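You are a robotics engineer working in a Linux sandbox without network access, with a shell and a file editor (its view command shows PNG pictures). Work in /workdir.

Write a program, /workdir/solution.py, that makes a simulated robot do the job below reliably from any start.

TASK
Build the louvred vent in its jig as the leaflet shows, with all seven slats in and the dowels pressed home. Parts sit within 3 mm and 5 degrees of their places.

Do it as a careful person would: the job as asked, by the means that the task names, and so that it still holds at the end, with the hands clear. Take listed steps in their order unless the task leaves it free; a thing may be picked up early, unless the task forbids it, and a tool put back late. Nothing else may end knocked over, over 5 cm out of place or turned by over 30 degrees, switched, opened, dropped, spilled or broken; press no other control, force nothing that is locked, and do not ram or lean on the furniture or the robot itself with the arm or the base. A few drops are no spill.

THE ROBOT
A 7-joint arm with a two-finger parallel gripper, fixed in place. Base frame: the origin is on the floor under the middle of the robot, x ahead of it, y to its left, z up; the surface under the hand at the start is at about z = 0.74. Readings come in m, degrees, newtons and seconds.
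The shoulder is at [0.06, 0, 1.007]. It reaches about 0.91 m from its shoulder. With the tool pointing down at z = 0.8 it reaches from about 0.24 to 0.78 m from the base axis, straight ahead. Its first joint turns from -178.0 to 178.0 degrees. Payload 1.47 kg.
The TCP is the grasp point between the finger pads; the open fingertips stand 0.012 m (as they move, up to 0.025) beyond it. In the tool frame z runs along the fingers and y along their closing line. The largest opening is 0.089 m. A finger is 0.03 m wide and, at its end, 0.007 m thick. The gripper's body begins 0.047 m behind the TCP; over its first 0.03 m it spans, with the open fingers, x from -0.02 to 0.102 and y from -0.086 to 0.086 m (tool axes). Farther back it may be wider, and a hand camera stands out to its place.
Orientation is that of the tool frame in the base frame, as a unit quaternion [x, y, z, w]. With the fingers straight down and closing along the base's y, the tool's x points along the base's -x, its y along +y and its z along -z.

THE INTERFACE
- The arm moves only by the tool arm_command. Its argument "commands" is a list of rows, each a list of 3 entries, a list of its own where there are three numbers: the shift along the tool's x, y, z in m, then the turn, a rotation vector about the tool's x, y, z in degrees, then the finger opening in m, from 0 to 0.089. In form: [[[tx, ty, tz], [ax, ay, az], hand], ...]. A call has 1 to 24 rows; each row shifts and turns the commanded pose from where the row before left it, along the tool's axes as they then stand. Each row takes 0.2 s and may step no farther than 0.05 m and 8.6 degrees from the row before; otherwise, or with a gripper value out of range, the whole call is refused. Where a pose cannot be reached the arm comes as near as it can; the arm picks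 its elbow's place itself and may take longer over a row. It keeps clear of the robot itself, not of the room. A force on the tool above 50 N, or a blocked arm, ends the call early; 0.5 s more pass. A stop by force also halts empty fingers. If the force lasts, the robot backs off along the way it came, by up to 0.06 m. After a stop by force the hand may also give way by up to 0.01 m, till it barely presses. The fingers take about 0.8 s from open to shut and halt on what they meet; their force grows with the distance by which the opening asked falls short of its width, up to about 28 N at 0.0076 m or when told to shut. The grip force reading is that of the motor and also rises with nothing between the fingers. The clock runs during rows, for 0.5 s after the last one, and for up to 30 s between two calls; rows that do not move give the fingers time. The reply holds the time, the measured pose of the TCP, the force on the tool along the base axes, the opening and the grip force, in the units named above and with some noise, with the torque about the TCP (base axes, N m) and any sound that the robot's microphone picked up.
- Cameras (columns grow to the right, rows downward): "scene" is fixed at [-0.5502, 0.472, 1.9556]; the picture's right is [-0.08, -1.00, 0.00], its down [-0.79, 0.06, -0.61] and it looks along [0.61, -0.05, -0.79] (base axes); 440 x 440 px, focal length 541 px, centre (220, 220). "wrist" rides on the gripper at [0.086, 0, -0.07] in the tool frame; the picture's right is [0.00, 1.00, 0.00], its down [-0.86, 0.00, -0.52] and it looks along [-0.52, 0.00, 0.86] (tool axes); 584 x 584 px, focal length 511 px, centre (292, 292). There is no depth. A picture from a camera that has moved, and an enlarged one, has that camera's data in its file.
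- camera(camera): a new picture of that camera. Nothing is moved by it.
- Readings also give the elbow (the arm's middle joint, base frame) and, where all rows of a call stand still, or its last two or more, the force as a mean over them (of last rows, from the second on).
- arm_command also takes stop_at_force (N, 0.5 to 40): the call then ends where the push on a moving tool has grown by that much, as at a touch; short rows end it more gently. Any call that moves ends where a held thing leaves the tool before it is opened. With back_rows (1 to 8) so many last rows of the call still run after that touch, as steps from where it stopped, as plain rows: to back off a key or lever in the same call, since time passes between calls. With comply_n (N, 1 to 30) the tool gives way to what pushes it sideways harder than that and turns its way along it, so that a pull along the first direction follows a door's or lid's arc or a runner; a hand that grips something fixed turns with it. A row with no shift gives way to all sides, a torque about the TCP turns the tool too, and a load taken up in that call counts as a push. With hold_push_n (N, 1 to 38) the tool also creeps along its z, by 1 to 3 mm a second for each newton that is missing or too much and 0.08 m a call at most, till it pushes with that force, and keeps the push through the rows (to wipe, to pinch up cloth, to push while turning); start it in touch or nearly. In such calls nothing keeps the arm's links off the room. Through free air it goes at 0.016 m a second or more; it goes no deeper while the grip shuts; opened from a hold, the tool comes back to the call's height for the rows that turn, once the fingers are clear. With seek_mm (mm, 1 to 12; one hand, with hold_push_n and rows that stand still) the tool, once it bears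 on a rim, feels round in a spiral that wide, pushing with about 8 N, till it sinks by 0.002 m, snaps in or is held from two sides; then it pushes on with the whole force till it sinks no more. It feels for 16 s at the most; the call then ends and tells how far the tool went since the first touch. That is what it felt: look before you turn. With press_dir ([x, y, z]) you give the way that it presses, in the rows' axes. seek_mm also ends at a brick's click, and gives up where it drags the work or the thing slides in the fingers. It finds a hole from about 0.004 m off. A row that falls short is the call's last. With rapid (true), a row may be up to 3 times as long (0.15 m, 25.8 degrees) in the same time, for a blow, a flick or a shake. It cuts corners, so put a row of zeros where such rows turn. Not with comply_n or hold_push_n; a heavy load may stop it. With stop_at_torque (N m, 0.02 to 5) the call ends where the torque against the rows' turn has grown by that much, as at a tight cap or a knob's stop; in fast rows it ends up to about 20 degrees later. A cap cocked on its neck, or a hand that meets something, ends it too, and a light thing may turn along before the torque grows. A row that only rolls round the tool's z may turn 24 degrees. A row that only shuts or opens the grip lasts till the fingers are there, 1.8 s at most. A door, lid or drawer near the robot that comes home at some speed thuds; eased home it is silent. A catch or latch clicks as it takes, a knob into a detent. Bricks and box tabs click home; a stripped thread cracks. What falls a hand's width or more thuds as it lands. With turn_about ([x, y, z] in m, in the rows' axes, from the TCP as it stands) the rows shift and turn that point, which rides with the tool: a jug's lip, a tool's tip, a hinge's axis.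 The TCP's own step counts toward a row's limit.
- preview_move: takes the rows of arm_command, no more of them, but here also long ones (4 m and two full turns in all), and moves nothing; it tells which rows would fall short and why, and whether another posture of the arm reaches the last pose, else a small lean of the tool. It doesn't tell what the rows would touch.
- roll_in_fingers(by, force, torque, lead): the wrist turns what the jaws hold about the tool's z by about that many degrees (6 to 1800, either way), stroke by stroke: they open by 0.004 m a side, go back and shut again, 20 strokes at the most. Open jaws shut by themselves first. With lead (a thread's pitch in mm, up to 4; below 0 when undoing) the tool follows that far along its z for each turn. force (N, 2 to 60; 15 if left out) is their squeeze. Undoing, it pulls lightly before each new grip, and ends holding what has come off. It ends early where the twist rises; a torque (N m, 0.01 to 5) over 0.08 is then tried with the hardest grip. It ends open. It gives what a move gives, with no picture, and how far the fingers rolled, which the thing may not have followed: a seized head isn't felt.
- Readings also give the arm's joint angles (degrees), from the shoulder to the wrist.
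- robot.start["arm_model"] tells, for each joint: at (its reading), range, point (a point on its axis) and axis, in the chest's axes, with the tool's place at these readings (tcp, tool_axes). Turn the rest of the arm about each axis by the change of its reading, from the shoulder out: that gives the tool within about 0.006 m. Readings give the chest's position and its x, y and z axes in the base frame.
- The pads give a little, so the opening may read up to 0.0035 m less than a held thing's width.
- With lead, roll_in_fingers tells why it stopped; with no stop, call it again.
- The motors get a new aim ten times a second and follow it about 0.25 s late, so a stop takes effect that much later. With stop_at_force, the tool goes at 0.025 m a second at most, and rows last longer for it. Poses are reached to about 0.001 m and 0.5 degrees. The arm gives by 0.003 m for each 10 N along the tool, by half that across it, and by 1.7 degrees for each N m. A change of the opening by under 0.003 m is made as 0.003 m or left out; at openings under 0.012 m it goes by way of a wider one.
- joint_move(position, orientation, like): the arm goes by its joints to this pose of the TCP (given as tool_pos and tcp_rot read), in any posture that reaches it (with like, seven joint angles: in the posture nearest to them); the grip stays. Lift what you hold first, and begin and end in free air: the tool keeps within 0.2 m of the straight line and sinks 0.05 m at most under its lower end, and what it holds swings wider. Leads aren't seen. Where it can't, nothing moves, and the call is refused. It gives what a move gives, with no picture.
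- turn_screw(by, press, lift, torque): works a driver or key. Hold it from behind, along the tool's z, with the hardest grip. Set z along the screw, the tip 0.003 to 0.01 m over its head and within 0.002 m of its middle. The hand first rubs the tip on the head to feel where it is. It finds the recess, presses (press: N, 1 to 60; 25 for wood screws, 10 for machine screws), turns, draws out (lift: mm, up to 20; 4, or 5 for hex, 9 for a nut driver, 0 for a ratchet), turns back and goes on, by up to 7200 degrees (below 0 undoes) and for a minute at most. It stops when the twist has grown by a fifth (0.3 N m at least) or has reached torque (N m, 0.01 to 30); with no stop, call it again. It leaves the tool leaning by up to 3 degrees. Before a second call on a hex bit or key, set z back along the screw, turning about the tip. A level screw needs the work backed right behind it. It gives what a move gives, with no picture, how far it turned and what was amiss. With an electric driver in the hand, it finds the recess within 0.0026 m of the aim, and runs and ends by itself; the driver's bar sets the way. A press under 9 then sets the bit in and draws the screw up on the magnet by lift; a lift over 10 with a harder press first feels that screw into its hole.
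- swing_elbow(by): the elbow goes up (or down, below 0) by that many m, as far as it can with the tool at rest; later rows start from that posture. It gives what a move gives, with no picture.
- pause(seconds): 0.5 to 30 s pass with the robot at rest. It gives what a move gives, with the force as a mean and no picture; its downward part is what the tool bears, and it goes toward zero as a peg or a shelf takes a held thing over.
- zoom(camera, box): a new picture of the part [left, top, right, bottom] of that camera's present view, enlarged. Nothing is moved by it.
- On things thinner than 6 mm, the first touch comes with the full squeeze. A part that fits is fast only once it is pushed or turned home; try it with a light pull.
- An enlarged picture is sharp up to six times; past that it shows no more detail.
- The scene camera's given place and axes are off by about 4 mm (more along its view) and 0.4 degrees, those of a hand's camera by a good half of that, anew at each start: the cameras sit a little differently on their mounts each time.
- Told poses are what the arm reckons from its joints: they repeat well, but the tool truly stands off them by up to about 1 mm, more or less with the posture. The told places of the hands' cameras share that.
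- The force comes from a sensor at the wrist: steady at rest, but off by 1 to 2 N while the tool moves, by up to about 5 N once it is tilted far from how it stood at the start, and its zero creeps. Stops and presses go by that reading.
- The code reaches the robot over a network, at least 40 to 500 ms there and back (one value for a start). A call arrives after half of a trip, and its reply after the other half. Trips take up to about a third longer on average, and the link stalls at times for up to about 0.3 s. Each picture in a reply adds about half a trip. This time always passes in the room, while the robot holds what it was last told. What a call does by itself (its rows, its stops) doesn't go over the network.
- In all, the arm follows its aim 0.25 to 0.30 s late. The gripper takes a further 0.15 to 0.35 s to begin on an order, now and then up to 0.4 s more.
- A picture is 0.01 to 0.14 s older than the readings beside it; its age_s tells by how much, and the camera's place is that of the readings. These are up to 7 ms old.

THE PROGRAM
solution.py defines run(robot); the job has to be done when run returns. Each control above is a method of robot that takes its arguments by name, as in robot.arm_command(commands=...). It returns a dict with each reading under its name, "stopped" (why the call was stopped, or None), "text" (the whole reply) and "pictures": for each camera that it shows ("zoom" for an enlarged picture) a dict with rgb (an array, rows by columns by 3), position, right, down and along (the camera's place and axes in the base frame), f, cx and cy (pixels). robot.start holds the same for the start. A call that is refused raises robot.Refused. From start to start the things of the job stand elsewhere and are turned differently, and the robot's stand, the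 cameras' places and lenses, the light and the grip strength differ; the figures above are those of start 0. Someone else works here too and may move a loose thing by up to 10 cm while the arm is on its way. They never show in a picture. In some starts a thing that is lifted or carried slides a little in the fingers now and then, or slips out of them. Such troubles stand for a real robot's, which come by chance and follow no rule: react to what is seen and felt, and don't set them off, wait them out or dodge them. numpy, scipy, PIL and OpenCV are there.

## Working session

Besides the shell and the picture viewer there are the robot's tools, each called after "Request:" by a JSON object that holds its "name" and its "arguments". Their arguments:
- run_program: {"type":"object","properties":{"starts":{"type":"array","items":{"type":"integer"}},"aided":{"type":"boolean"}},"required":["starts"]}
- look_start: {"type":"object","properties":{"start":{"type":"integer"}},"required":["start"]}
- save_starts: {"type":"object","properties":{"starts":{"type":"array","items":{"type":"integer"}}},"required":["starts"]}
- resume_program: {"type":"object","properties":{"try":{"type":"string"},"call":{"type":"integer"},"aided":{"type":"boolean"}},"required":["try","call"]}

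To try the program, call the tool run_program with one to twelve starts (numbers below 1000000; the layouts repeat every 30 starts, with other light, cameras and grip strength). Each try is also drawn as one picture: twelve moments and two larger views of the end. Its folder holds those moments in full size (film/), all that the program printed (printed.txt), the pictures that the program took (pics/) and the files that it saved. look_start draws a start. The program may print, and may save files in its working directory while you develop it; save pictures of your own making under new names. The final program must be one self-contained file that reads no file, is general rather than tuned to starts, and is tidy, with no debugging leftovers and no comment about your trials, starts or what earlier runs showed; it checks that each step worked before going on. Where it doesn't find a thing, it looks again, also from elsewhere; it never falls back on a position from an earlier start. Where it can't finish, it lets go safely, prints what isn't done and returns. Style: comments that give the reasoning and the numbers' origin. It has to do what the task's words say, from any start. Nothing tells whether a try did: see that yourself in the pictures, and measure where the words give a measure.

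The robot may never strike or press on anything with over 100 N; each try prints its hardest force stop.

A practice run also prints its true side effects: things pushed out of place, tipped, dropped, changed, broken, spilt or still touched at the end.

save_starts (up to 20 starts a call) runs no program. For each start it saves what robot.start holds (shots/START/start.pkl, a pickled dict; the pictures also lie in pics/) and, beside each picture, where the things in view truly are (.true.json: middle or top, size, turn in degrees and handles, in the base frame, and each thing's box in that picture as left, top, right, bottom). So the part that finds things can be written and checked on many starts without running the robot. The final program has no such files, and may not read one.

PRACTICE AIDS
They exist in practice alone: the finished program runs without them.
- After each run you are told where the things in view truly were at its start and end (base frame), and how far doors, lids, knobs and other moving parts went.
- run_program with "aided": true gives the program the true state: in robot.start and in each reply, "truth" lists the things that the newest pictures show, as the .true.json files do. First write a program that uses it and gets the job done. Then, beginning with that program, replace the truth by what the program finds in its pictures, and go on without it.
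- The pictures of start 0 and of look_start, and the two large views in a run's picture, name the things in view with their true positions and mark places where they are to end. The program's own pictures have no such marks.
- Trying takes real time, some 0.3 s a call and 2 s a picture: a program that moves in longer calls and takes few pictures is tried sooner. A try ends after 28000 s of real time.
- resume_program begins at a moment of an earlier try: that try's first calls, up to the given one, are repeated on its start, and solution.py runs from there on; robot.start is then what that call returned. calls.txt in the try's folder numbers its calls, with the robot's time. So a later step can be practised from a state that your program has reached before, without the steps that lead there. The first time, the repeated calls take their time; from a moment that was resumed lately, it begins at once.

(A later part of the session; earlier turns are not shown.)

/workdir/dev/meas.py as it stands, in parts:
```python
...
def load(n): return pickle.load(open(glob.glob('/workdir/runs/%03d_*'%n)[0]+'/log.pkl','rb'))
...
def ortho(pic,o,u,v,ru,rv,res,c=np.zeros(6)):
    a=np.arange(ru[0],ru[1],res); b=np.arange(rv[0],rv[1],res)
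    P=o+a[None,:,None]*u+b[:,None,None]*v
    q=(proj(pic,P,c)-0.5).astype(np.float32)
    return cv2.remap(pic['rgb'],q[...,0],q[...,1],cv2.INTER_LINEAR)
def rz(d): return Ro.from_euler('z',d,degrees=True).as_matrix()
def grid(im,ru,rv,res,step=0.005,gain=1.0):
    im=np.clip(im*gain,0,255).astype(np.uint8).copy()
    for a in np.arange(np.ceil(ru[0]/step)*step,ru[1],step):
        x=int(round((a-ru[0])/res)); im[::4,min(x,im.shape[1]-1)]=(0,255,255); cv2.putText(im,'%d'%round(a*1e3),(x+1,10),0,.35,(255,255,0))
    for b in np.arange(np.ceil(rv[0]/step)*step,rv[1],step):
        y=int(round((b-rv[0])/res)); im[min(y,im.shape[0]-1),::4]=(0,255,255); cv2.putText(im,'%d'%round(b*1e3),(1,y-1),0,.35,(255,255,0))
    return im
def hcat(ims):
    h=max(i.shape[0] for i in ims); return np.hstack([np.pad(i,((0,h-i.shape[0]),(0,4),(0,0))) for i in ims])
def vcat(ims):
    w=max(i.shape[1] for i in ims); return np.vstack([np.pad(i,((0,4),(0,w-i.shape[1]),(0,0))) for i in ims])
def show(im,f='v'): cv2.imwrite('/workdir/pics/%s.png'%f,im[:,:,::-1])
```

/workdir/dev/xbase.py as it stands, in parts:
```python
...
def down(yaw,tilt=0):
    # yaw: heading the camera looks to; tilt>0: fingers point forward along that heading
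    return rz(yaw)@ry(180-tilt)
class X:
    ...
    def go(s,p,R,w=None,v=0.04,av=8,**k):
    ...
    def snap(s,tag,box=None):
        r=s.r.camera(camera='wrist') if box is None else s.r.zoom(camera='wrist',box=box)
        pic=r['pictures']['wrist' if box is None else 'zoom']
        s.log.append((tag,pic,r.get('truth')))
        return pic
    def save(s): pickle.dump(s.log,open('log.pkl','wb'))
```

View /workdir/pics/v.png

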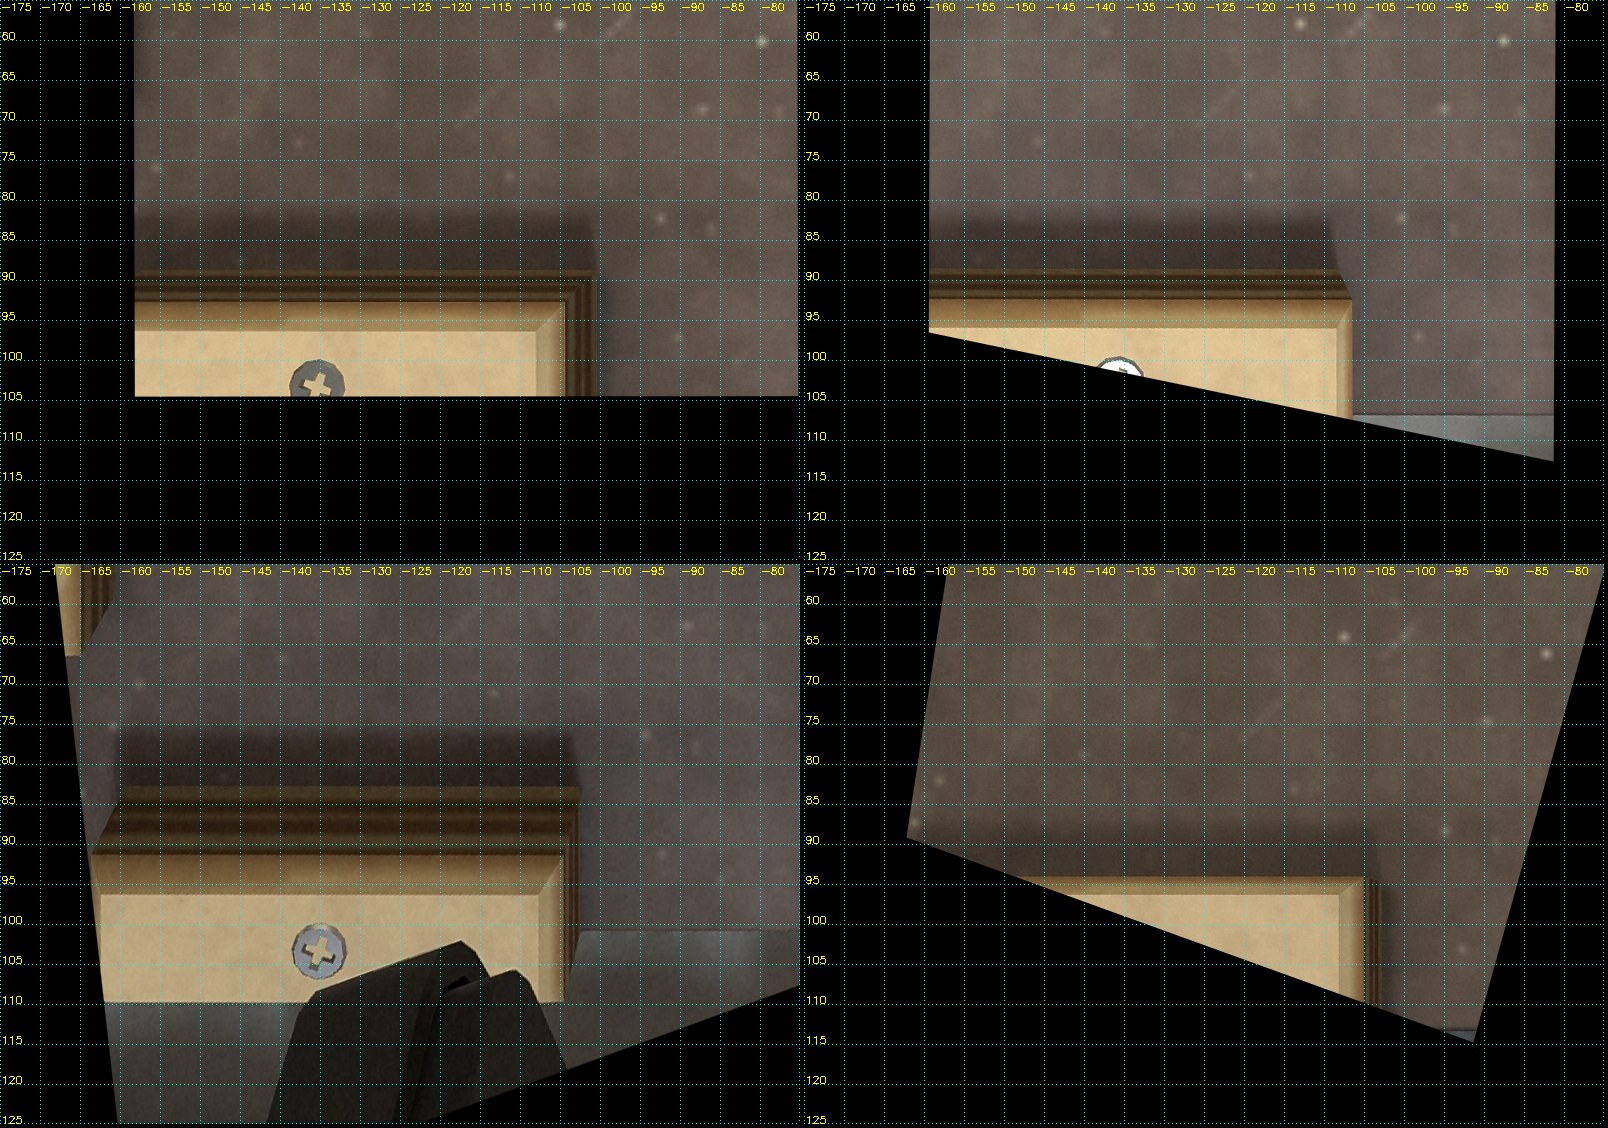

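```bash
cd /workdir; cat > dev/jigs.py <<'E'
import sys; sys.path.insert(0,'/workdir/dev')
from meas import *
out={}
for i in range(20):
    d=pickle.load(open(f'/workdir/shots/{i}/start.pkl','rb')); pic=d['pictures']['scene']
    res=.004
    o=ortho(pic,np.array([0,0,.755]),np.array([1.,0,0]),np.array([0,1.,0]),(0,.9),(-.3,.8),res).astype(np.float32)+2
    l=np.log(o); a=l[...,0]-l[...,1]; b=l[...,1]-l[...,2]; lum=l.mean(-1)
    pale=np.clip((b-a-0.02)/0.15,0,1)*np.clip((lum-4.2)/.4,0,1); dark=np.clip((4.75-lum)/.4,0,1)*(lum>3)*(a<.4)
    best=(-9,)
    for yaw in range(-20,70,1):
        yy,xx=np.mgrid[-55:56,-55:56]*res; c,s=np.cos(np.radians(yaw)),np.sin(np.radians(yaw)); u=abs(c*xx+s*yy); v=abs(-s*xx+c*yy)
        blk=((u>.15)&(u<.166)&(v<.098))|((u>.138)&(u<.151)&(v<.069))|((u>.082)&(u<.142)&(v>.094)&(v<.112))
        inn=(u<.13)&(v<.088)
        K1=(blk/blk.sum()-inn/inn.sum()).astype(np.float32);K2=(inn/inn.sum()).astype(np.float32)
        sc=cv2.filter2D(pale,-1,K1)+.5*cv2.filter2D(dark.astype(np.float32),-1,K2)
        y,x=np.unravel_index(sc.argmax(),sc.shape)
        if sc[y,x]>best[0]: best=(sc[y,x],x*res,y*res-.3,yaw)
    J=np.array(best[1:3]); R=rz(best[3])[:2,:2]
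    print(i,np.round(best,3),'shoulder in jig frame',np.round((np.array([.06,0])-J)@R,3))
    out[i]=best[1:]
pickle.dump(out,open('/workdir/dev/jigs.pkl','wb'))
E
python3 dev/jigs.py
```

```text
0 [ 1.034  0.352  0.364 45.   ] shoulder in jig frame [-0.464 -0.051]
1 [ 0.927  0.324  0.452 45.   ] shoulder in jig frame [-0.506 -0.133]
2 [1.239 0.452 0.068 1.   ] shoulder in jig frame [-0.393 -0.061]
3 [ 0.939  0.34   0.372 45.   ] shoulder in jig frame [-0.461 -0.065]
4 [ 0.94   0.38   0.356 45.   ] shoulder in jig frame [-0.478 -0.025]
5 [ 0.928  0.28   0.444 45.   ] shoulder in jig frame [-0.47  -0.158]
6 [ 0.99   0.324  0.408 45.   ] shoulder in jig frame [-0.475 -0.102]
7 [ 0.991  0.46  -0.016  0.   ] shoulder in jig frame [-0.4    0.016]
8 [ 0.87   0.376  0.392 45.   ] shoulder in jig frame [-0.501 -0.054]
9 [ 1.083  0.272  0.512 45.   ] shoulder in jig frame [-0.512 -0.212]
10 [1.142 0.444 0.052 0.   ] shoulder in jig frame [-0.384 -0.052]
11 [ 0.778  0.508  0.248 -1.   ] shoulder in jig frame [-0.444 -0.256]
12 [0.838 0.44  0.02  0.   ] shoulder in jig frame [-0.38 -0.02]
13 [ 1.11   0.352  0.436 45.   ] shoulder in jig frame [-0.515 -0.102]
14 [ 1.086  0.288  0.42  45.   ] shoulder in jig frame [-0.458 -0.136]
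15 [1.27  0.5   0.252 1.   ] shoulder in jig frame [-0.444 -0.244]
16 [ 1.037  0.312  0.4   45.   ] shoulder in jig frame [-0.461 -0.105]
17 [1.251 0.448 0.168 0.   ] shoulder in jig frame [-0.388 -0.168]
18 [ 0.994  0.352  0.348 45.   ] shoulder in jig frame [-0.453 -0.04 ]
19 [ 1.084  0.316  0.456 44.   ] shoulder in jig frame [-0.501 -0.15 ]
```

```bash
cd /workdir; cat > dev/kin.py <<'E'
class Kin:
    def __init__(s,start):
        m=start['arm_model']; s.at=np.array(m['at']); s.rng=np.array(m['range']); s.pt=np.array(m['point'])+[0,0,start['chest position'][2]]
        s.ax=np.array(m['axis']); s.ax/=np.linalg.norm(s.ax,axis=1)[:,None]; s.p0=np.array(m['tcp'])+[0,0,start['chest position'][2]]
        s.R0=Ro.from_matrix(np.array(m['tool_axes']).T).as_matrix()
    def fk(s,q):
        Rs=Ro.from_rotvec(s.ax*np.radians(q-s.at)[:,None]).as_matrix(); R=np.eye(3); t=np.zeros(3); P=[];A=[]
        for i in range(7):
            P.append(R@s.pt[i]+t); A.append(R@s.ax[i]); t=t+R@(s.pt[i]-Rs[i]@s.pt[i]); R=R@Rs[i]
        return R@s.p0+t,R@s.R0,np.array(P),np.array(A)
    def ik(s,p,R,q=None,q3=0):
        if q is None:
            az=np.degrees(np.arctan2(p[1],p[0]-.06)); psi=np.degrees(np.arctan2(-R[0,1],R[1,1]))+180
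            q=np.array([az,0,q3,110,0,70,(az-psi+180)%360-180.])
        q=np.array(q,float); fr=[0,1,3,4,5,6]
        for it in range(60):
            pp,RR,P,A=s.fk(q); e=np.r_[p-pp,0.3*Ro.from_matrix(R@RR.T).as_rotvec()]
            if np.linalg.norm(e)<1e-4: return q,0
            Jm=np.vstack([np.cross(A,pp-P).T,0.3*A.T])[:,fr]
            d=np.degrees(np.linalg.solve(Jm.T@Jm+1e-4*np.eye(6),Jm.T@e)); d*=min(1,20/abs(d).max())
            q[fr]+=d; q=np.clip(q,s.rng[:,0]+1,s.rng[:,1]-1)
        return q,np.linalg.norm(e)
E
cat dev/xbase.py dev/kin.py > solution.py; cat >> solution.py <<'E'
def run(robot):
    x=X(robot); K=Kin(robot.start)
    def jm(p,R):
        q,e=K.ik(np.array(p),R); x.last=robot.joint_move(position=list(p),orientation=list(Ro.from_matrix(R).as_quat()),like=list(q)); print('jm',q,e,x.last['joint angles'],x.last['time_s'],(x.p-p)*1e3)
    def pol(az,r,z): return np.array([.06+r*np.cos(np.radians(az)),r*np.sin(np.radians(az)),z])
    jm(pol(-40,.36,1.08),down(140))
    for az in(0,40,80,40,0): x.go(pol(az,.36,1.08),down(180+az))
    x.go(pol(0,.45,.9),down(180)); x.go(pol(0,.45,.9),down(90)); x.go(pol(40,.6,.9),down(90)); x.go(pol(0,.3,.9),down(180))
    print('small')
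    p=pol(0,.35,.9)
    for i in range(4): x.go(p,down(180))
    for d in(.0002,.0002,.0002,.0005,-.0005,-.0002):
        p0=x.p; x.last=robot.arm_command(commands=[[[d,0,0],[0,0,0],.089]]); print(d,(x.p-p0)*1e3)
    for i in range(3):
        p0=x.p; x.last=robot.arm_command(commands=[[[0,0,0],[0,0,0],.089]]); print((x.p-p0)*1e3)
    # tip length on the jig's base, then table
    for P in([.44,.02,.8],[.36,.42,.8]):
      for w in(0,.02,.045,.089):
        if P[1]>.3: P=[.33,.38,.8]
        x.go([P[0],P[1],.86],down(180),w); x.go(P,down(180)); 
        x.last=robot.arm_command(commands=[[[0,0,.004],[0,0,0],w]]*15,stop_at_force=3); 
        print('touch',w,x.last['width'],x.p,x.last['ft_force'],x.last['stopped'],x.last['time_s'])
        r=robot.pause(seconds=.5); print(r['tool_pos'],r['mean force'])
        x.go([P[0],P[1],.86],down(180))
    # outline
    sc=robot.start['pictures']['scene']; P=np.array([.36,.25,1.05]); 
    al=P-sc['position']; al/=np.linalg.norm(al)
    hz=np.cross(al,[0,0,1]); hz/=np.linalg.norm(hz); z=np.cross(al,hz); z*=-np.sign(z[2])
    def shot(tag):
        d=x.p-x.R[:,2]*.06-sc['position']; u=sc['cx']+sc['f']*(d@sc['right'])/(d@sc['along']); v=sc['cy']+sc['f']*(d@sc['down'])/(d@sc['along'])
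        r=robot.zoom(camera='scene',box=[int(u-65),int(v-65),int(u)+65,int(v)+65]); x.log.append((tag,r['pictures']['zoom'],(x.p,x.R,x.last['width'])))
    R=np.array([al,np.cross(z,al),z]).T; x.go([.36,.25,1.0],down(180)); jm(P,R)
    for w in(.089,.045,.02,0):
        x.go(P,R,w); x.last=robot.arm_command(commands=[[[0,0,0],[0,0,0],w]]*5); shot('front'); x.snap('fing')
    R=R@rz(90); jm(P,R); shot('side')
    x.save()
E
```

```text
(no output)
```

Request:
{"name": "run_program", "arguments": {"starts": [12]}}

```text
start 12: the program ran to its end; ended at 145 s after 83 calls; force stops 0; side effects: none; picture: runs/006_start12/film.png
truly, at the start (base frame, m): jamb middle [0.407, 0.156, 0.763], turned 177.0 degrees; end rail middle [0.305, -0.228, 0.763], turned 8.0 degrees; cover strip middle [0.564, 0.335, 0.747], turned 179.0 degrees; jamb middle [0.453, 0.256, 0.763], turned -178.0 degrees; end rail middle [0.354, -0.194, 0.763], turned -1.0 degrees; cover strip middle [0.576, 0.44, 0.747], turned -4.0 degrees; slat middle [0.603, -0.215, 0.773], turned -87.0 degrees; slat middle [0.572, -0.219, 0.773], turned -87.0 degrees; slat middle [0.541, -0.216, 0.773], turned -87.0 degrees; slat middle [0.51, -0.22, 0.773], turned -87.0 degrees; slat middle [0.48, -0.223, 0.773], turned -87.0 degrees; slat middle [0.448, -0.221, 0.773], turned -87.0 degrees; slat middle [0.418, -0.224, 0.773], turned -87.0 degrees; dowel middle [0.363, -0.416, 0.745], turned -141.0 degrees; dowel middle [0.26, -0.259, 0.745], turned 166.0 degrees; dowel middle [0.581, -0.421, 0.745], turned 13.0 degrees
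truly, at the end (base frame, m): jamb middle [0.407, 0.156, 0.763], turned 177.0 degrees; end rail middle [0.305, -0.228, 0.763], turned 8.0 degrees; cover strip middle [0.564, 0.335, 0.747], turned 179.0 degrees; jamb middle [0.453, 0.256, 0.763], turned -178.0 degrees; end rail middle [0.354, -0.194, 0.763], turned -1.0 degrees; cover strip middle [0.576, 0.44, 0.747], turned -4.0 degrees; slat middle [0.603, -0.215, 0.773], turned -87.0 degrees; slat middle [0.572, -0.219, 0.773], turned -87.0 degrees; slat middle [0.541, -0.216, 0.773], turned -87.0 degrees; slat middle [0.51, -0.22, 0.773], turned -87.0 degrees; slat middle [0.48, -0.223, 0.773], turned -87.0 degrees; slat middle [0.448, -0.221, 0.773], turned -87.0 degrees; slat middle [0.418, -0.224, 0.773], turned -87.0 degrees; dowel middle [0.363, -0.416, 0.745], turned -141.0 degrees; dowel middle [0.26, -0.259, 0.745], turned 166.0 degrees
0.3, 0.24, 0.05]
go [0.33 0.38 0.86] err [-0.1 -0.5 -0.2] [ 0.      0.1146 -0.1146] q [16.6, 9.6, 38.7, 126.8, -8.4, 46.0, 60.7] F [-0.3, 0.2, -0.3] t 96.9
go [0.33 0.38 0.86] err [0.7 0.3 0. ] [0.     0.1146 0.1146] q [16.7, 9.8, 38.6, 126.5, -8.6, 46.1, 61.0] F [-0.2, 0.0, -0.4] t 98.6
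go [0.33 0.38 0.8 ] err [-1.3  0.3 -0.3] [0.     0.1146 0.1146] q [20.0, 17.9, 34.8, 128.7, -16.8, 37.6, 67.0] F [0.0, 0.1, -0.2] t 100.0
touch 0.045 0.0448 [0.3295 0.3793 0.7636] [-0.6, -0.4, 1.0] stopped in row 11: the force on the tool changed by as much as was asked; the commanded pose now lies on the row's line, as far along as the tool got 103.1
[0.3296, 0.3794, 0.7636] [-0.52, -0.15, 0.09]
go [0.33 0.38 0.86] err [-0.3 -0.2 -0.7] [0.1146 0.1146 0.1146] q [17.4, 9.5, 37.9, 126.8, -8.3, 45.8, 60.9] F [-0.3, 0.3, -0.6] t 106.0
go [0.33 0.38 0.86] err [0.9 0.  0.4] [ 0.1146 -0.4584 -0.3438] q [17.2, 9.8, 37.9, 126.2, -7.8, 46.5, 59.9] F [-0.4, 0.0, -0.4] t 107.9
go [0.33 0.38 0.8 ] err [-0.3  0.7 -0.6] [-0.2292  0.      0.2292] q [20.8, 18.1, 34.0, 128.3, -16.6, 37.9, 66.9] F [-0.1, 0.0, -0.5] t 109.2
touch 0.089 0.0888 [0.3302 0.3803 0.7524] [-0.4, -0.6, 1.0] stopped in row 14: the force on the tool changed by as much as was asked; the commanded pose now lies on the row's line, as far along as the tool got 112.9
[0.3301, 0.3804, 0.7524] [0.0, -0.29, 0.28]
go [0.33 0.38 0.86] err [-1.5  0.3 -0.3] [ 0.      0.3438 -0.2292] q [18.5, 9.3, 37.0, 126.9, -8.1, 45.8, 60.5] F [-0.1, -0.2, -0.6] t 116.0
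go [0.36 0.25 1.  ] err [ 0.3 -0.5  0. ] [0.1146 0.2292 0.2292] q [10.8, -18.6, 25.8, 128.4, 8.5, 68.4, 32.5] F [0.0, -0.3, -0.7] t 118.0
jm [ 15.6654  -9.4056   0.     120.6221  40.4702  89.4956  59.5512] 0 [14.9, -9.8, 0.7, 120.9, 40.6, 89.3, 59.6] 119.8 [-0.2 -0.3  0.2]
go [0.36 0.25 1.05] err [ 0.   0.1 -0.3] [-0.5243  0.1123 -0.0067] q [14.9, -9.0, 0.8, 120.2, 40.3, 89.9, 59.6] F [0.6, -0.2, -0.2] t 120.9
go [0.36 0.25 1.05] err [ 0.3  0.  -0.2] [ 0.4298 -0.4041 -0.1237] q [14.8, -9.5, 0.6, 120.9, 41.0, 89.5, 59.0] F [0.5, -0.1, -0.6] t 125.9
go [0.36 0.25 1.05] err [ 0.3  0.2 -0.2] [0.1051 0.0961 0.1778] q [14.9, -9.4, 0.8, 120.6, 40.5, 89.5, 59.7] F [0.4, -0.5, -0.5] t 130.7
go [0.36 0.25 1.05] err [-0.3 -0.4 -0.2] [-0.3264  0.0957 -0.1993] q [14.9, -9.3, 0.7, 120.4, 40.4, 89.9, 59.3] F [0.5, -0.5, -0.5] t 135.6
jm [  15.6863   -9.4115    0.      120.6121   40.4585   89.483  -174.    ] 0.1906999123920954 [109.0, -55.4, -68.9, 123.7, -6.7, 73.2, -168.3] 144.3 [0.4 0.  0.3]
```

```bash
cd /workdir; grep -v '^go \[0.\(33\|44\)' runs/006_start12/printed.txt | head -42 | cut -c1-190; python3 - <<'E'
import sys; sys.path.insert(0,'/workdir/dev')
from meas import *
L=load(6); ims=[]
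for tag,pic,t in L:
    if tag in('front','side'):
        p,R,w=t; u=R[:,1] if tag=='front' else R[:,0]
        ru=(-.1,.1) if tag=='front' else (-.08,.12);rv=(-.15,.035)
        ims.append(grid(ortho(pic,p,u,R[:,2],ru,rv,3.6e-4),ru,rv,3.6e-4,.01,1.6))
show(vcat([hcat(ims[:3]),hcat(ims[3:]+[L[7][1]['rgb']])]))
E
```

```text
jm [-39.998  -22.9618   0.     120.8833  -0.001   82.0759   0.0056] 0 [-40.9, -23.1, 0.7, 121.0, 0.4, 82.0, -0.3] 3.2 [0.024  0.5035 0.2   ]
go [0.42 0.   1.08] err [-1.   0.4 -0.9] [-0.1146 -0.3438 -0.2292] q [-21.2, -24.1, 16.8, 120.8, 6.7, 82.7, -6.8] F [-0.4, 0.1, -0.7] t 5.6
go [0.1225 0.3545 1.08  ] err [-0.0133 -1.0308  0.8   ] [ 0.1756  0.1473 -0.1834] q [17.1, -37.4, 44.5, 119.5, 25.4, 89.1, -25.4] F [-0.1, -0.1, -0.4] t 10.2
go [0.42 0.   1.08] err [-0.3  0.2  0.4] [ 0.      0.3438 -0.    ] q [-19.4, -24.3, 15.3, 121.0, 6.3, 82.3, -6.3] F [-0.2, 0.1, -0.5] t 15.1
go [0.51 0.   0.9 ] err [-0.4  0.9 -0.1] [ 0.2292 -0.4584 -0.    ] q [-18.9, 1.3, 19.0, 127.1, -0.3, 52.1, 0.3] F [-0.3, 0.1, 0.0] t 17.2
go [0.51 0.   0.9 ] err [-0.2  0.2 -0.2] [ 0.081   0.4052 -0.    ] q [-16.6, 0.9, 16.9, 127.7, -0.9, 51.3, 90.9] F [-0.4, 0.3, -0.1] t 20.6
go [0.5196 0.3857 0.9   ] err [ 0.1733 -0.8726  1.5   ] [ 0.081  -0.081   0.1621] q [16.2, 31.4, 30.2, 89.6, -17.1, 63.6, 140.5] F [0.1, 0.1, -0.1] t 23.6
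go [0.36 0.   0.9 ] err [ 0.7 -0.1 -1.8] [-0.1146  0.1146 -0.2292] q [-11.3, -29.4, 11.3, 155.8, 6.8, 53.2, -5.7] F [-0.3, 0.1, -0.2] t 27.1
small
go [0.41 0.   0.9 ] err [ 0.8 -0.5 -0.3] [ 0.2292 -0.3438 -0.1146] q [-12.6, -18.0, 12.1, 146.5, 5.1, 51.6, -4.4] F [-0.4, 0.0, -0.2] t 28.4
go [0.41 0.   0.9 ] err [-0.3  0.4  0.8] [-0.1146  0.1146  0.3438] q [-12.5, -18.8, 12.4, 147.0, 4.9, 51.3, -3.4] F [-0.4, -0.1, -0.4] t 29.6
go [0.41 0.   0.9 ] err [ 0.2 -0.5 -0.4] [-0.1146  0.     -0.1146] q [-12.5, -18.4, 12.3, 147.0, 4.8, 51.1, -4.0] F [-0.3, 0.0, -0.3] t 30.8
go [0.41 0.   0.9 ] err [-0.2  0.4  0.2] [-0.1146  0.     -0.1146] q [-12.5, -18.6, 12.3, 147.1, 4.9, 51.2, -3.9] F [-0.3, 0.1, -0.6] t 32.1
0.0002 [ 0.  -0.1  0. ]
0.0002 [0. 0. 0.]
0.0002 [ 1.3 -0.1 -0.2]
0.0005 [0.  0.  0.1]
-0.0005 [0. 0. 0.]
-0.0002 [0. 0. 0.]
[0. 0. 0.]
[0. 0. 0.]
[0. 0. 0.]
touch 0 0.0 [0.4393 0.0196 0.7765] [-0.3, 0.0, 0.3] stopped in row 8: the force on the tool changed by as much as was asked; the commanded pose now lies on the row's line, as far along as th
[0.4392, 0.0196, 0.7766] [-0.11, -0.03, -0.03]
touch 0.02 0.0199 [0.4404 0.02   0.7773] [-0.5, 0.3, 0.4] stopped in row 8: the force on the tool changed by as much as was asked; the commanded pose now lies on the row's line, as far along
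[0.4402, 0.02, 0.7773] [-0.19, 0.29, -0.1]
touch 0.045 0.0448 [0.4408 0.0201 0.7756] [-0.7, -0.4, 0.5] stopped in row 8: the force on the tool changed by as much as was asked; the commanded pose now lies on the row's line, as far alo
[0.4408, 0.0202, 0.7756] [-0.47, -0.35, -0.02]
touch 0.089 0.0888 [0.4408 0.0203 0.7644] [-0.4, 0.2, 0.6] stopped in row 11: the force on the tool changed by as much as was asked; the commanded pose now lies on the row's line, as far alo
[0.4407, 0.0203, 0.7644] [-0.18, 0.26, 0.28]
touch 0 0.0 [0.33   0.3801 0.7644] [-0.4, -0.1, 0.3] stopped in row 11: the force on the tool changed by as much as was asked; the commanded pose now lies on the row's line, as far along as 
[0.33, 0.3801, 0.7644] [-0.14, 0.05, -0.1]
touch 0.02 0.0199 [0.3302 0.38   0.7652] [-0.2, 0.0, 0.6] stopped in row 11: the force on the tool changed by as much as was asked; the commanded pose now lies on the row's line, as far alon
[0.3303, 0.3799, 0.7652] [-0.3, 0.24, 0.05]
touch 0.045 0.0448 [0.3295 0.3793 0.7636] [-0.6, -0.4, 1.0] stopped in row 11: the force on the tool changed by as much as was asked; the commanded pose now lies on the row's line, as far al
[0.3296, 0.3794, 0.7636] [-0.52, -0.15, 0.09]
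touch 0.089 0.0888 [0.3302 0.3803 0.7524] [-0.4, -0.6, 1.0] stopped in row 14: the force on the tool changed by as much as was asked; the commanded pose now lies on the row's line, as far al
[0.3301, 0.3804, 0.7524] [0.0, -0.29, 0.28]
go [0.36 0.25 1.  ] err [ 0.3 -0.5  0. ] [0.1146 0.2292 0.2292] q [10.8, -18.6, 25.8, 128.4, 8.5, 68.4, 32.5] F [0.0, -0.3, -0.7] t 118.0
jm [ 15.6654  -9.4056   0.     120.6221  40.4702  89.4956  59.5512] 0 [14.9, -9.8, 0.7, 120.9, 40.6, 89.3, 59.6] 119.8 [-0.2 -0.3  0.2]
go [0.36 0.25 1.05] err [ 0.   0.1 -0.3] [-0.5243  0.1123 -0.0067] q [14.9, -9.0, 0.8, 120.2, 40.3, 89.9, 59.6] F [0.6, -0.2, -0.2] t 120.9
go [0.36 0.25 1.05] err [ 0.3  0.  -0.2] [ 0.4298 -0.4041 -0.1237] q [14.8, -9.5, 0.6, 120.9, 41.0, 89.5, 59.0] F [0.5, -0.1, -0.6] t 125.9
```

View /workdir/pics/v.png

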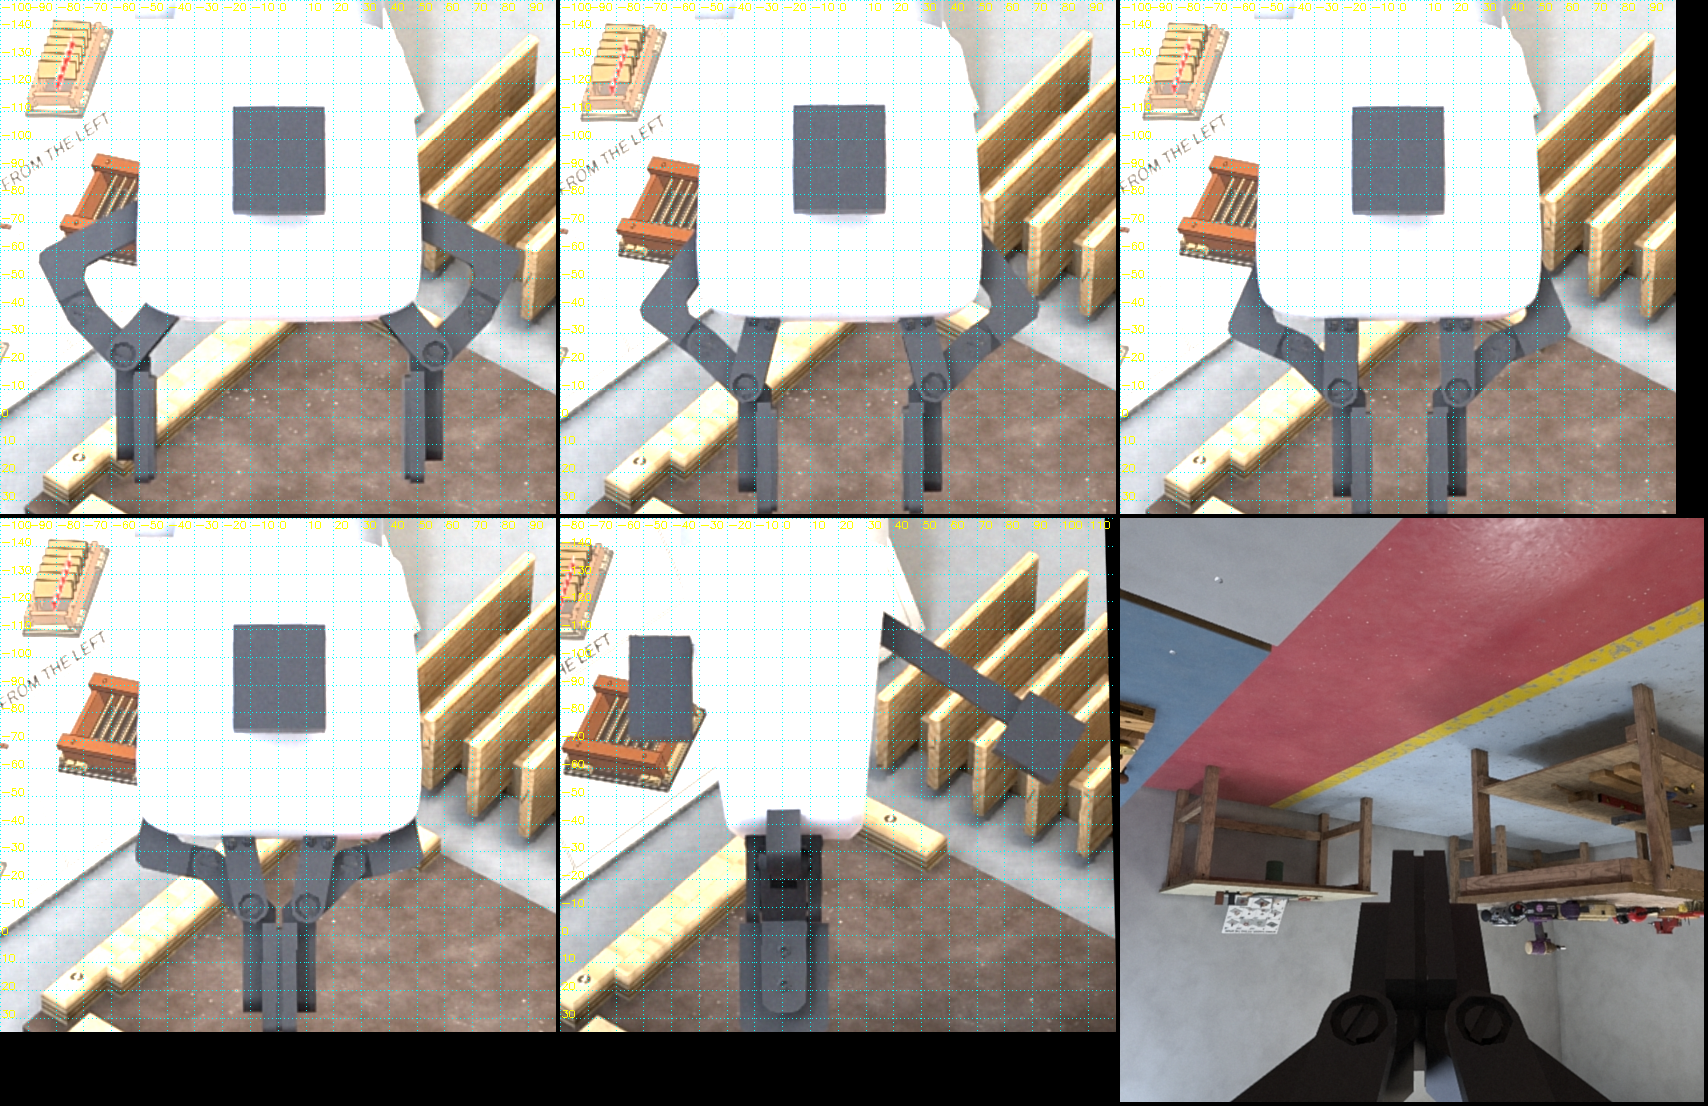

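```bash
cd /workdir; cat dev/xbase.py dev/kin.py > solution.py; cat >> solution.py <<'E'
def run(robot):
    x=X(robot); K=Kin(robot.start)
    np.set_printoptions(precision=2)
    P=np.array([.45,0,.9]); R=down(180)
    q,e=K.ik(P,R); r=robot.joint_move(position=list(P),orientation=list(Ro.from_matrix(R).as_quat()),like=list(q))
    st=dict(p=P.copy(),R=R.copy(),m=np.array(r['tool_pos']))
    def rep(tag,r):
        m=np.array(r['tool_pos']); Rm=Ro.from_quat(r['tcp_rot']).as_matrix()
        print(tag,'moved',(m-st['m'])*1e3,'err',(m-st['p'])*1e3,np.degrees(Ro.from_matrix(Rm@st['R'].T).as_rotvec()),r['joint angles'],r['time_s']); st['m']=m
    rep('jm',r)
    def step(d,a=(0,0,0),n=1,z=0,tag=''):
        d=np.array(d)*1e-3
        for i in range(n):
            st['p']=st['p']+st['R']@d; st['R']=st['R']@Ro.from_rotvec(np.radians(a)).as_matrix()
        r=robot.arm_command(commands=[[list(d),list(map(float,a)),.089]]*n+[[[0,0,0],[0,0,0],.089]]*z); rep(str((list(np.round(d*1e3,2).tolist()),a,n,z)),r)
    for i in range(8): step([.3,0,0])
    for i in range(5): step([0,.3,0])
    for i in range(4): step([0,0,.3])
    for d in(1,1,2,2,-2,4,-4,10,-10): step([d,0,0])
    step([0,0,0],n=10)
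    for d in(2,-2,4,-4): step([0,0,d],z=3)
    for i in range(3): step([0,0,.5],n=10)
    for i in range(5): step([0,0,0],(0,0,.15))
    for i in range(5): step([0,0,0],(0,.15,0))
    for i in range(2): step([0,30,0],n=5); step([0,-30,0],n=5)
    rep('pause',robot.pause(seconds=2))
E
```

```text
(no output)
```

Request:
{"name": "run_program", "arguments": {"starts": [12]}}

```text
start 12: the program ran to its end; ended at 75 s after 50 calls; force stops 0; side effects: none; picture: runs/007_start12/film.png
truly, at the start (base frame, m): jamb middle [0.407, 0.156, 0.763], turned 177.0 degrees; end rail middle [0.305, -0.228, 0.763], turned 8.0 degrees; cover strip middle [0.564, 0.335, 0.747], turned 179.0 degrees; jamb middle [0.453, 0.256, 0.763], turned -178.0 degrees; end rail middle [0.354, -0.194, 0.763], turned -1.0 degrees; cover strip middle [0.576, 0.44, 0.747], turned -4.0 degrees; slat middle [0.603, -0.215, 0.773], turned -87.0 degrees; slat middle [0.572, -0.219, 0.773], turned -87.0 degrees; slat middle [0.541, -0.216, 0.773], turned -87.0 degrees; slat middle [0.51, -0.22, 0.773], turned -87.0 degrees; slat middle [0.48, -0.223, 0.773], turned -87.0 degrees; slat middle [0.448, -0.221, 0.773], turned -87.0 degrees; slat middle [0.418, -0.224, 0.773], turned -87.0 degrees; dowel middle [0.363, -0.416, 0.745], turned -141.0 degrees; dowel middle [0.26, -0.259, 0.745], turned 166.0 degrees; dowel middle [0.581, -0.421, 0.745], turned 13.0 degrees
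truly, at the end (base frame, m): jamb middle [0.407, 0.156, 0.763], turned 177.0 degrees; end rail middle [0.305, -0.228, 0.763], turned 8.0 degrees; cover strip middle [0.564, 0.335, 0.747], turned 179.0 degrees; jamb middle [0.453, 0.256, 0.763], turned -178.0 degrees; end rail middle [0.354, -0.194, 0.763], turned -1.0 degrees; cover strip middle [0.576, 0.44, 0.747], turned -4.0 degrees; slat middle [0.572, -0.219, 0.773], turned -87.0 degrees; slat middle [0.541, -0.216, 0.773], turned -87.0 degrees; slat middle [0.51, -0.22, 0.773], turned -87.0 degrees; slat middle [0.48, -0.223, 0.773], turned -87.0 degrees; slat middle [0.448, -0.221, 0.773], turned -87.0 degrees; slat middle [0.418, -0.224, 0.773], turned -87.0 degrees; dowel middle [0.363, -0.416, 0.745], turned -141.0 degrees; dowel middle [0.26, -0.259, 0.745], turned 166.0 degrees; slat block middle [0.51, -0.22, 0.752], turned -87.0 degrees; leaflet middle [0.763, -0.051, 0.873], turned -94.0 degrees
, -8.3, 0.0, 138.9, 0.0, 49.3, -0.3] 46.4
([0.0, 0.0, 0.5], (0, 0, 0), 10, 0) moved [ 0.2  0.4 -3.9] err [ 0.2 -0.2  0.7] [-0.   -0.23  0.  ] [-0.3, -7.9, 0.0, 139.3, 0.0, 48.4, -0.3] 49.3
([0.0, 0.0, 0.5], (0, 0, 0), 10, 0) moved [ 0.2  0.4 -6. ] err [ 0.4  0.2 -0.3] [-0.   -0.11  0.  ] [-0.3, -7.2, 0.1, 139.7, 0.0, 47.5, -0.2] 52.3
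([0.0, 0.0, 0.0], (0, 0, 0.15), 1, 0) moved [ 0.  -0.1  0.1] err [ 0.4  0.1 -0.2] [-0.   -0.11  0.15] [-0.3, -7.3, 0.1, 139.7, 0.0, 47.5, -0.2] 53.4
([0.0, 0.0, 0.0], (0, 0, 0.15), 1, 0) moved [0. 0. 0.] err [ 0.4  0.1 -0.2] [-0.   -0.11  0.3 ] [-0.3, -7.2, 0.1, 139.7, 0.0, 47.5, -0.2] 54.6
([0.0, 0.0, 0.0], (0, 0, 0.15), 1, 0) moved [0. 0. 0.] err [ 0.4  0.1 -0.2] [-0.   -0.11 -0.01] [-0.3, -7.2, 0.1, 139.7, 0.0, 47.5, 0.3] 55.8
([0.0, 0.0, 0.0], (0, 0, 0.15), 1, 0) moved [0. 0. 0.] err [ 0.4  0.1 -0.2] [-0.   -0.11  0.14] [-0.3, -7.2, 0.1, 139.7, 0.0, 47.5, 0.3] 56.9
([0.0, 0.0, 0.0], (0, 0, 0.15), 1, 0) moved [0. 0. 0.] err [ 0.4  0.1 -0.2] [-0.   -0.11  0.29] [-0.3, -7.2, 0.1, 139.7, 0.0, 47.5, 0.3] 58.1
([0.0, 0.0, 0.0], (0, 0.15, 0), 1, 0) moved [0. 0. 0.] err [ 0.4  0.1 -0.2] [0.   0.04 0.29] [-0.3, -7.2, 0.1, 139.7, 0.0, 47.5, 0.3] 59.2
([0.0, 0.0, 0.0], (0, 0.15, 0), 1, 0) moved [0. 0. 0.] err [ 0.4  0.1 -0.2] [0.   0.19 0.29] [-0.3, -7.2, 0.1, 139.7, 0.0, 47.5, 0.3] 60.4
([0.0, 0.0, 0.0], (0, 0.15, 0), 1, 0) moved [0. 0. 0.] err [ 0.4  0.1 -0.2] [0.   0.34 0.29] [-0.3, -7.2, 0.1, 139.7, 0.0, 47.5, 0.3] 61.6
([0.0, 0.0, 0.0], (0, 0.15, 0), 1, 0) moved [0.1 0.  0.3] err [0.5 0.1 0.1] [ 0.   -0.32  0.29] [-0.3, -7.8, 0.1, 140.3, -0.1, 46.5, 0.4] 62.7
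([0.0, 0.0, 0.0], (0, 0.15, 0), 1, 0) moved [-0.3  0.  -0.4] err [ 0.2  0.1 -0.3] [ 0.   -0.05  0.29] [-0.3, -7.7, 0.1, 140.4, 0.0, 46.6, 0.4] 63.9
([0.0, 30.0, 0.0], (0, 0, 0), 5, 0) moved [  -2.1 -150.3    0.3] err [ 0.06 -0.21 -0.  ] [ 0.12 -0.05  0.29] [-9.5, -3.0, -11.6, 135.1, -0.3, 47.1, -20.3] 66.0
([0.0, -30.0, 0.0], (0, 0, 0), 5, 0) moved [  1.5 150.9   0.2] err [-0.4  0.7  0.2] [-0.11 -0.05  0.06] [-0.2, -7.9, 0.1, 140.5, -0.2, 46.6, 0.8] 68.0
([0.0, 30.0, 0.0], (0, 0, 0), 5, 0) moved [  -1.6 -150.9   -0.6] err [-0.04 -0.21 -0.4 ] [ 0.12 -0.05 -0.05] [-9.5, -2.9, -11.6, 135.1, -0.3, 47.0, -20.1] 70.1
([0.0, -30.0, 0.0], (0, 0, 0), 5, 0) moved [  1.9 150.9   0.8] err [-0.1  0.7  0.4] [-0.11 -0.05 -0.05] [-0.1, -7.8, 0.1, 140.4, -0.2, 46.6, 0.8] 72.0
pause moved [ 0.  -0.2 -0.2] err [-0.1  0.5  0.2] [ 0.   -0.05  0.06] [-0.2, -7.8, 0.0, 140.4, 0.0, 46.6, 0.6] 74.9
```

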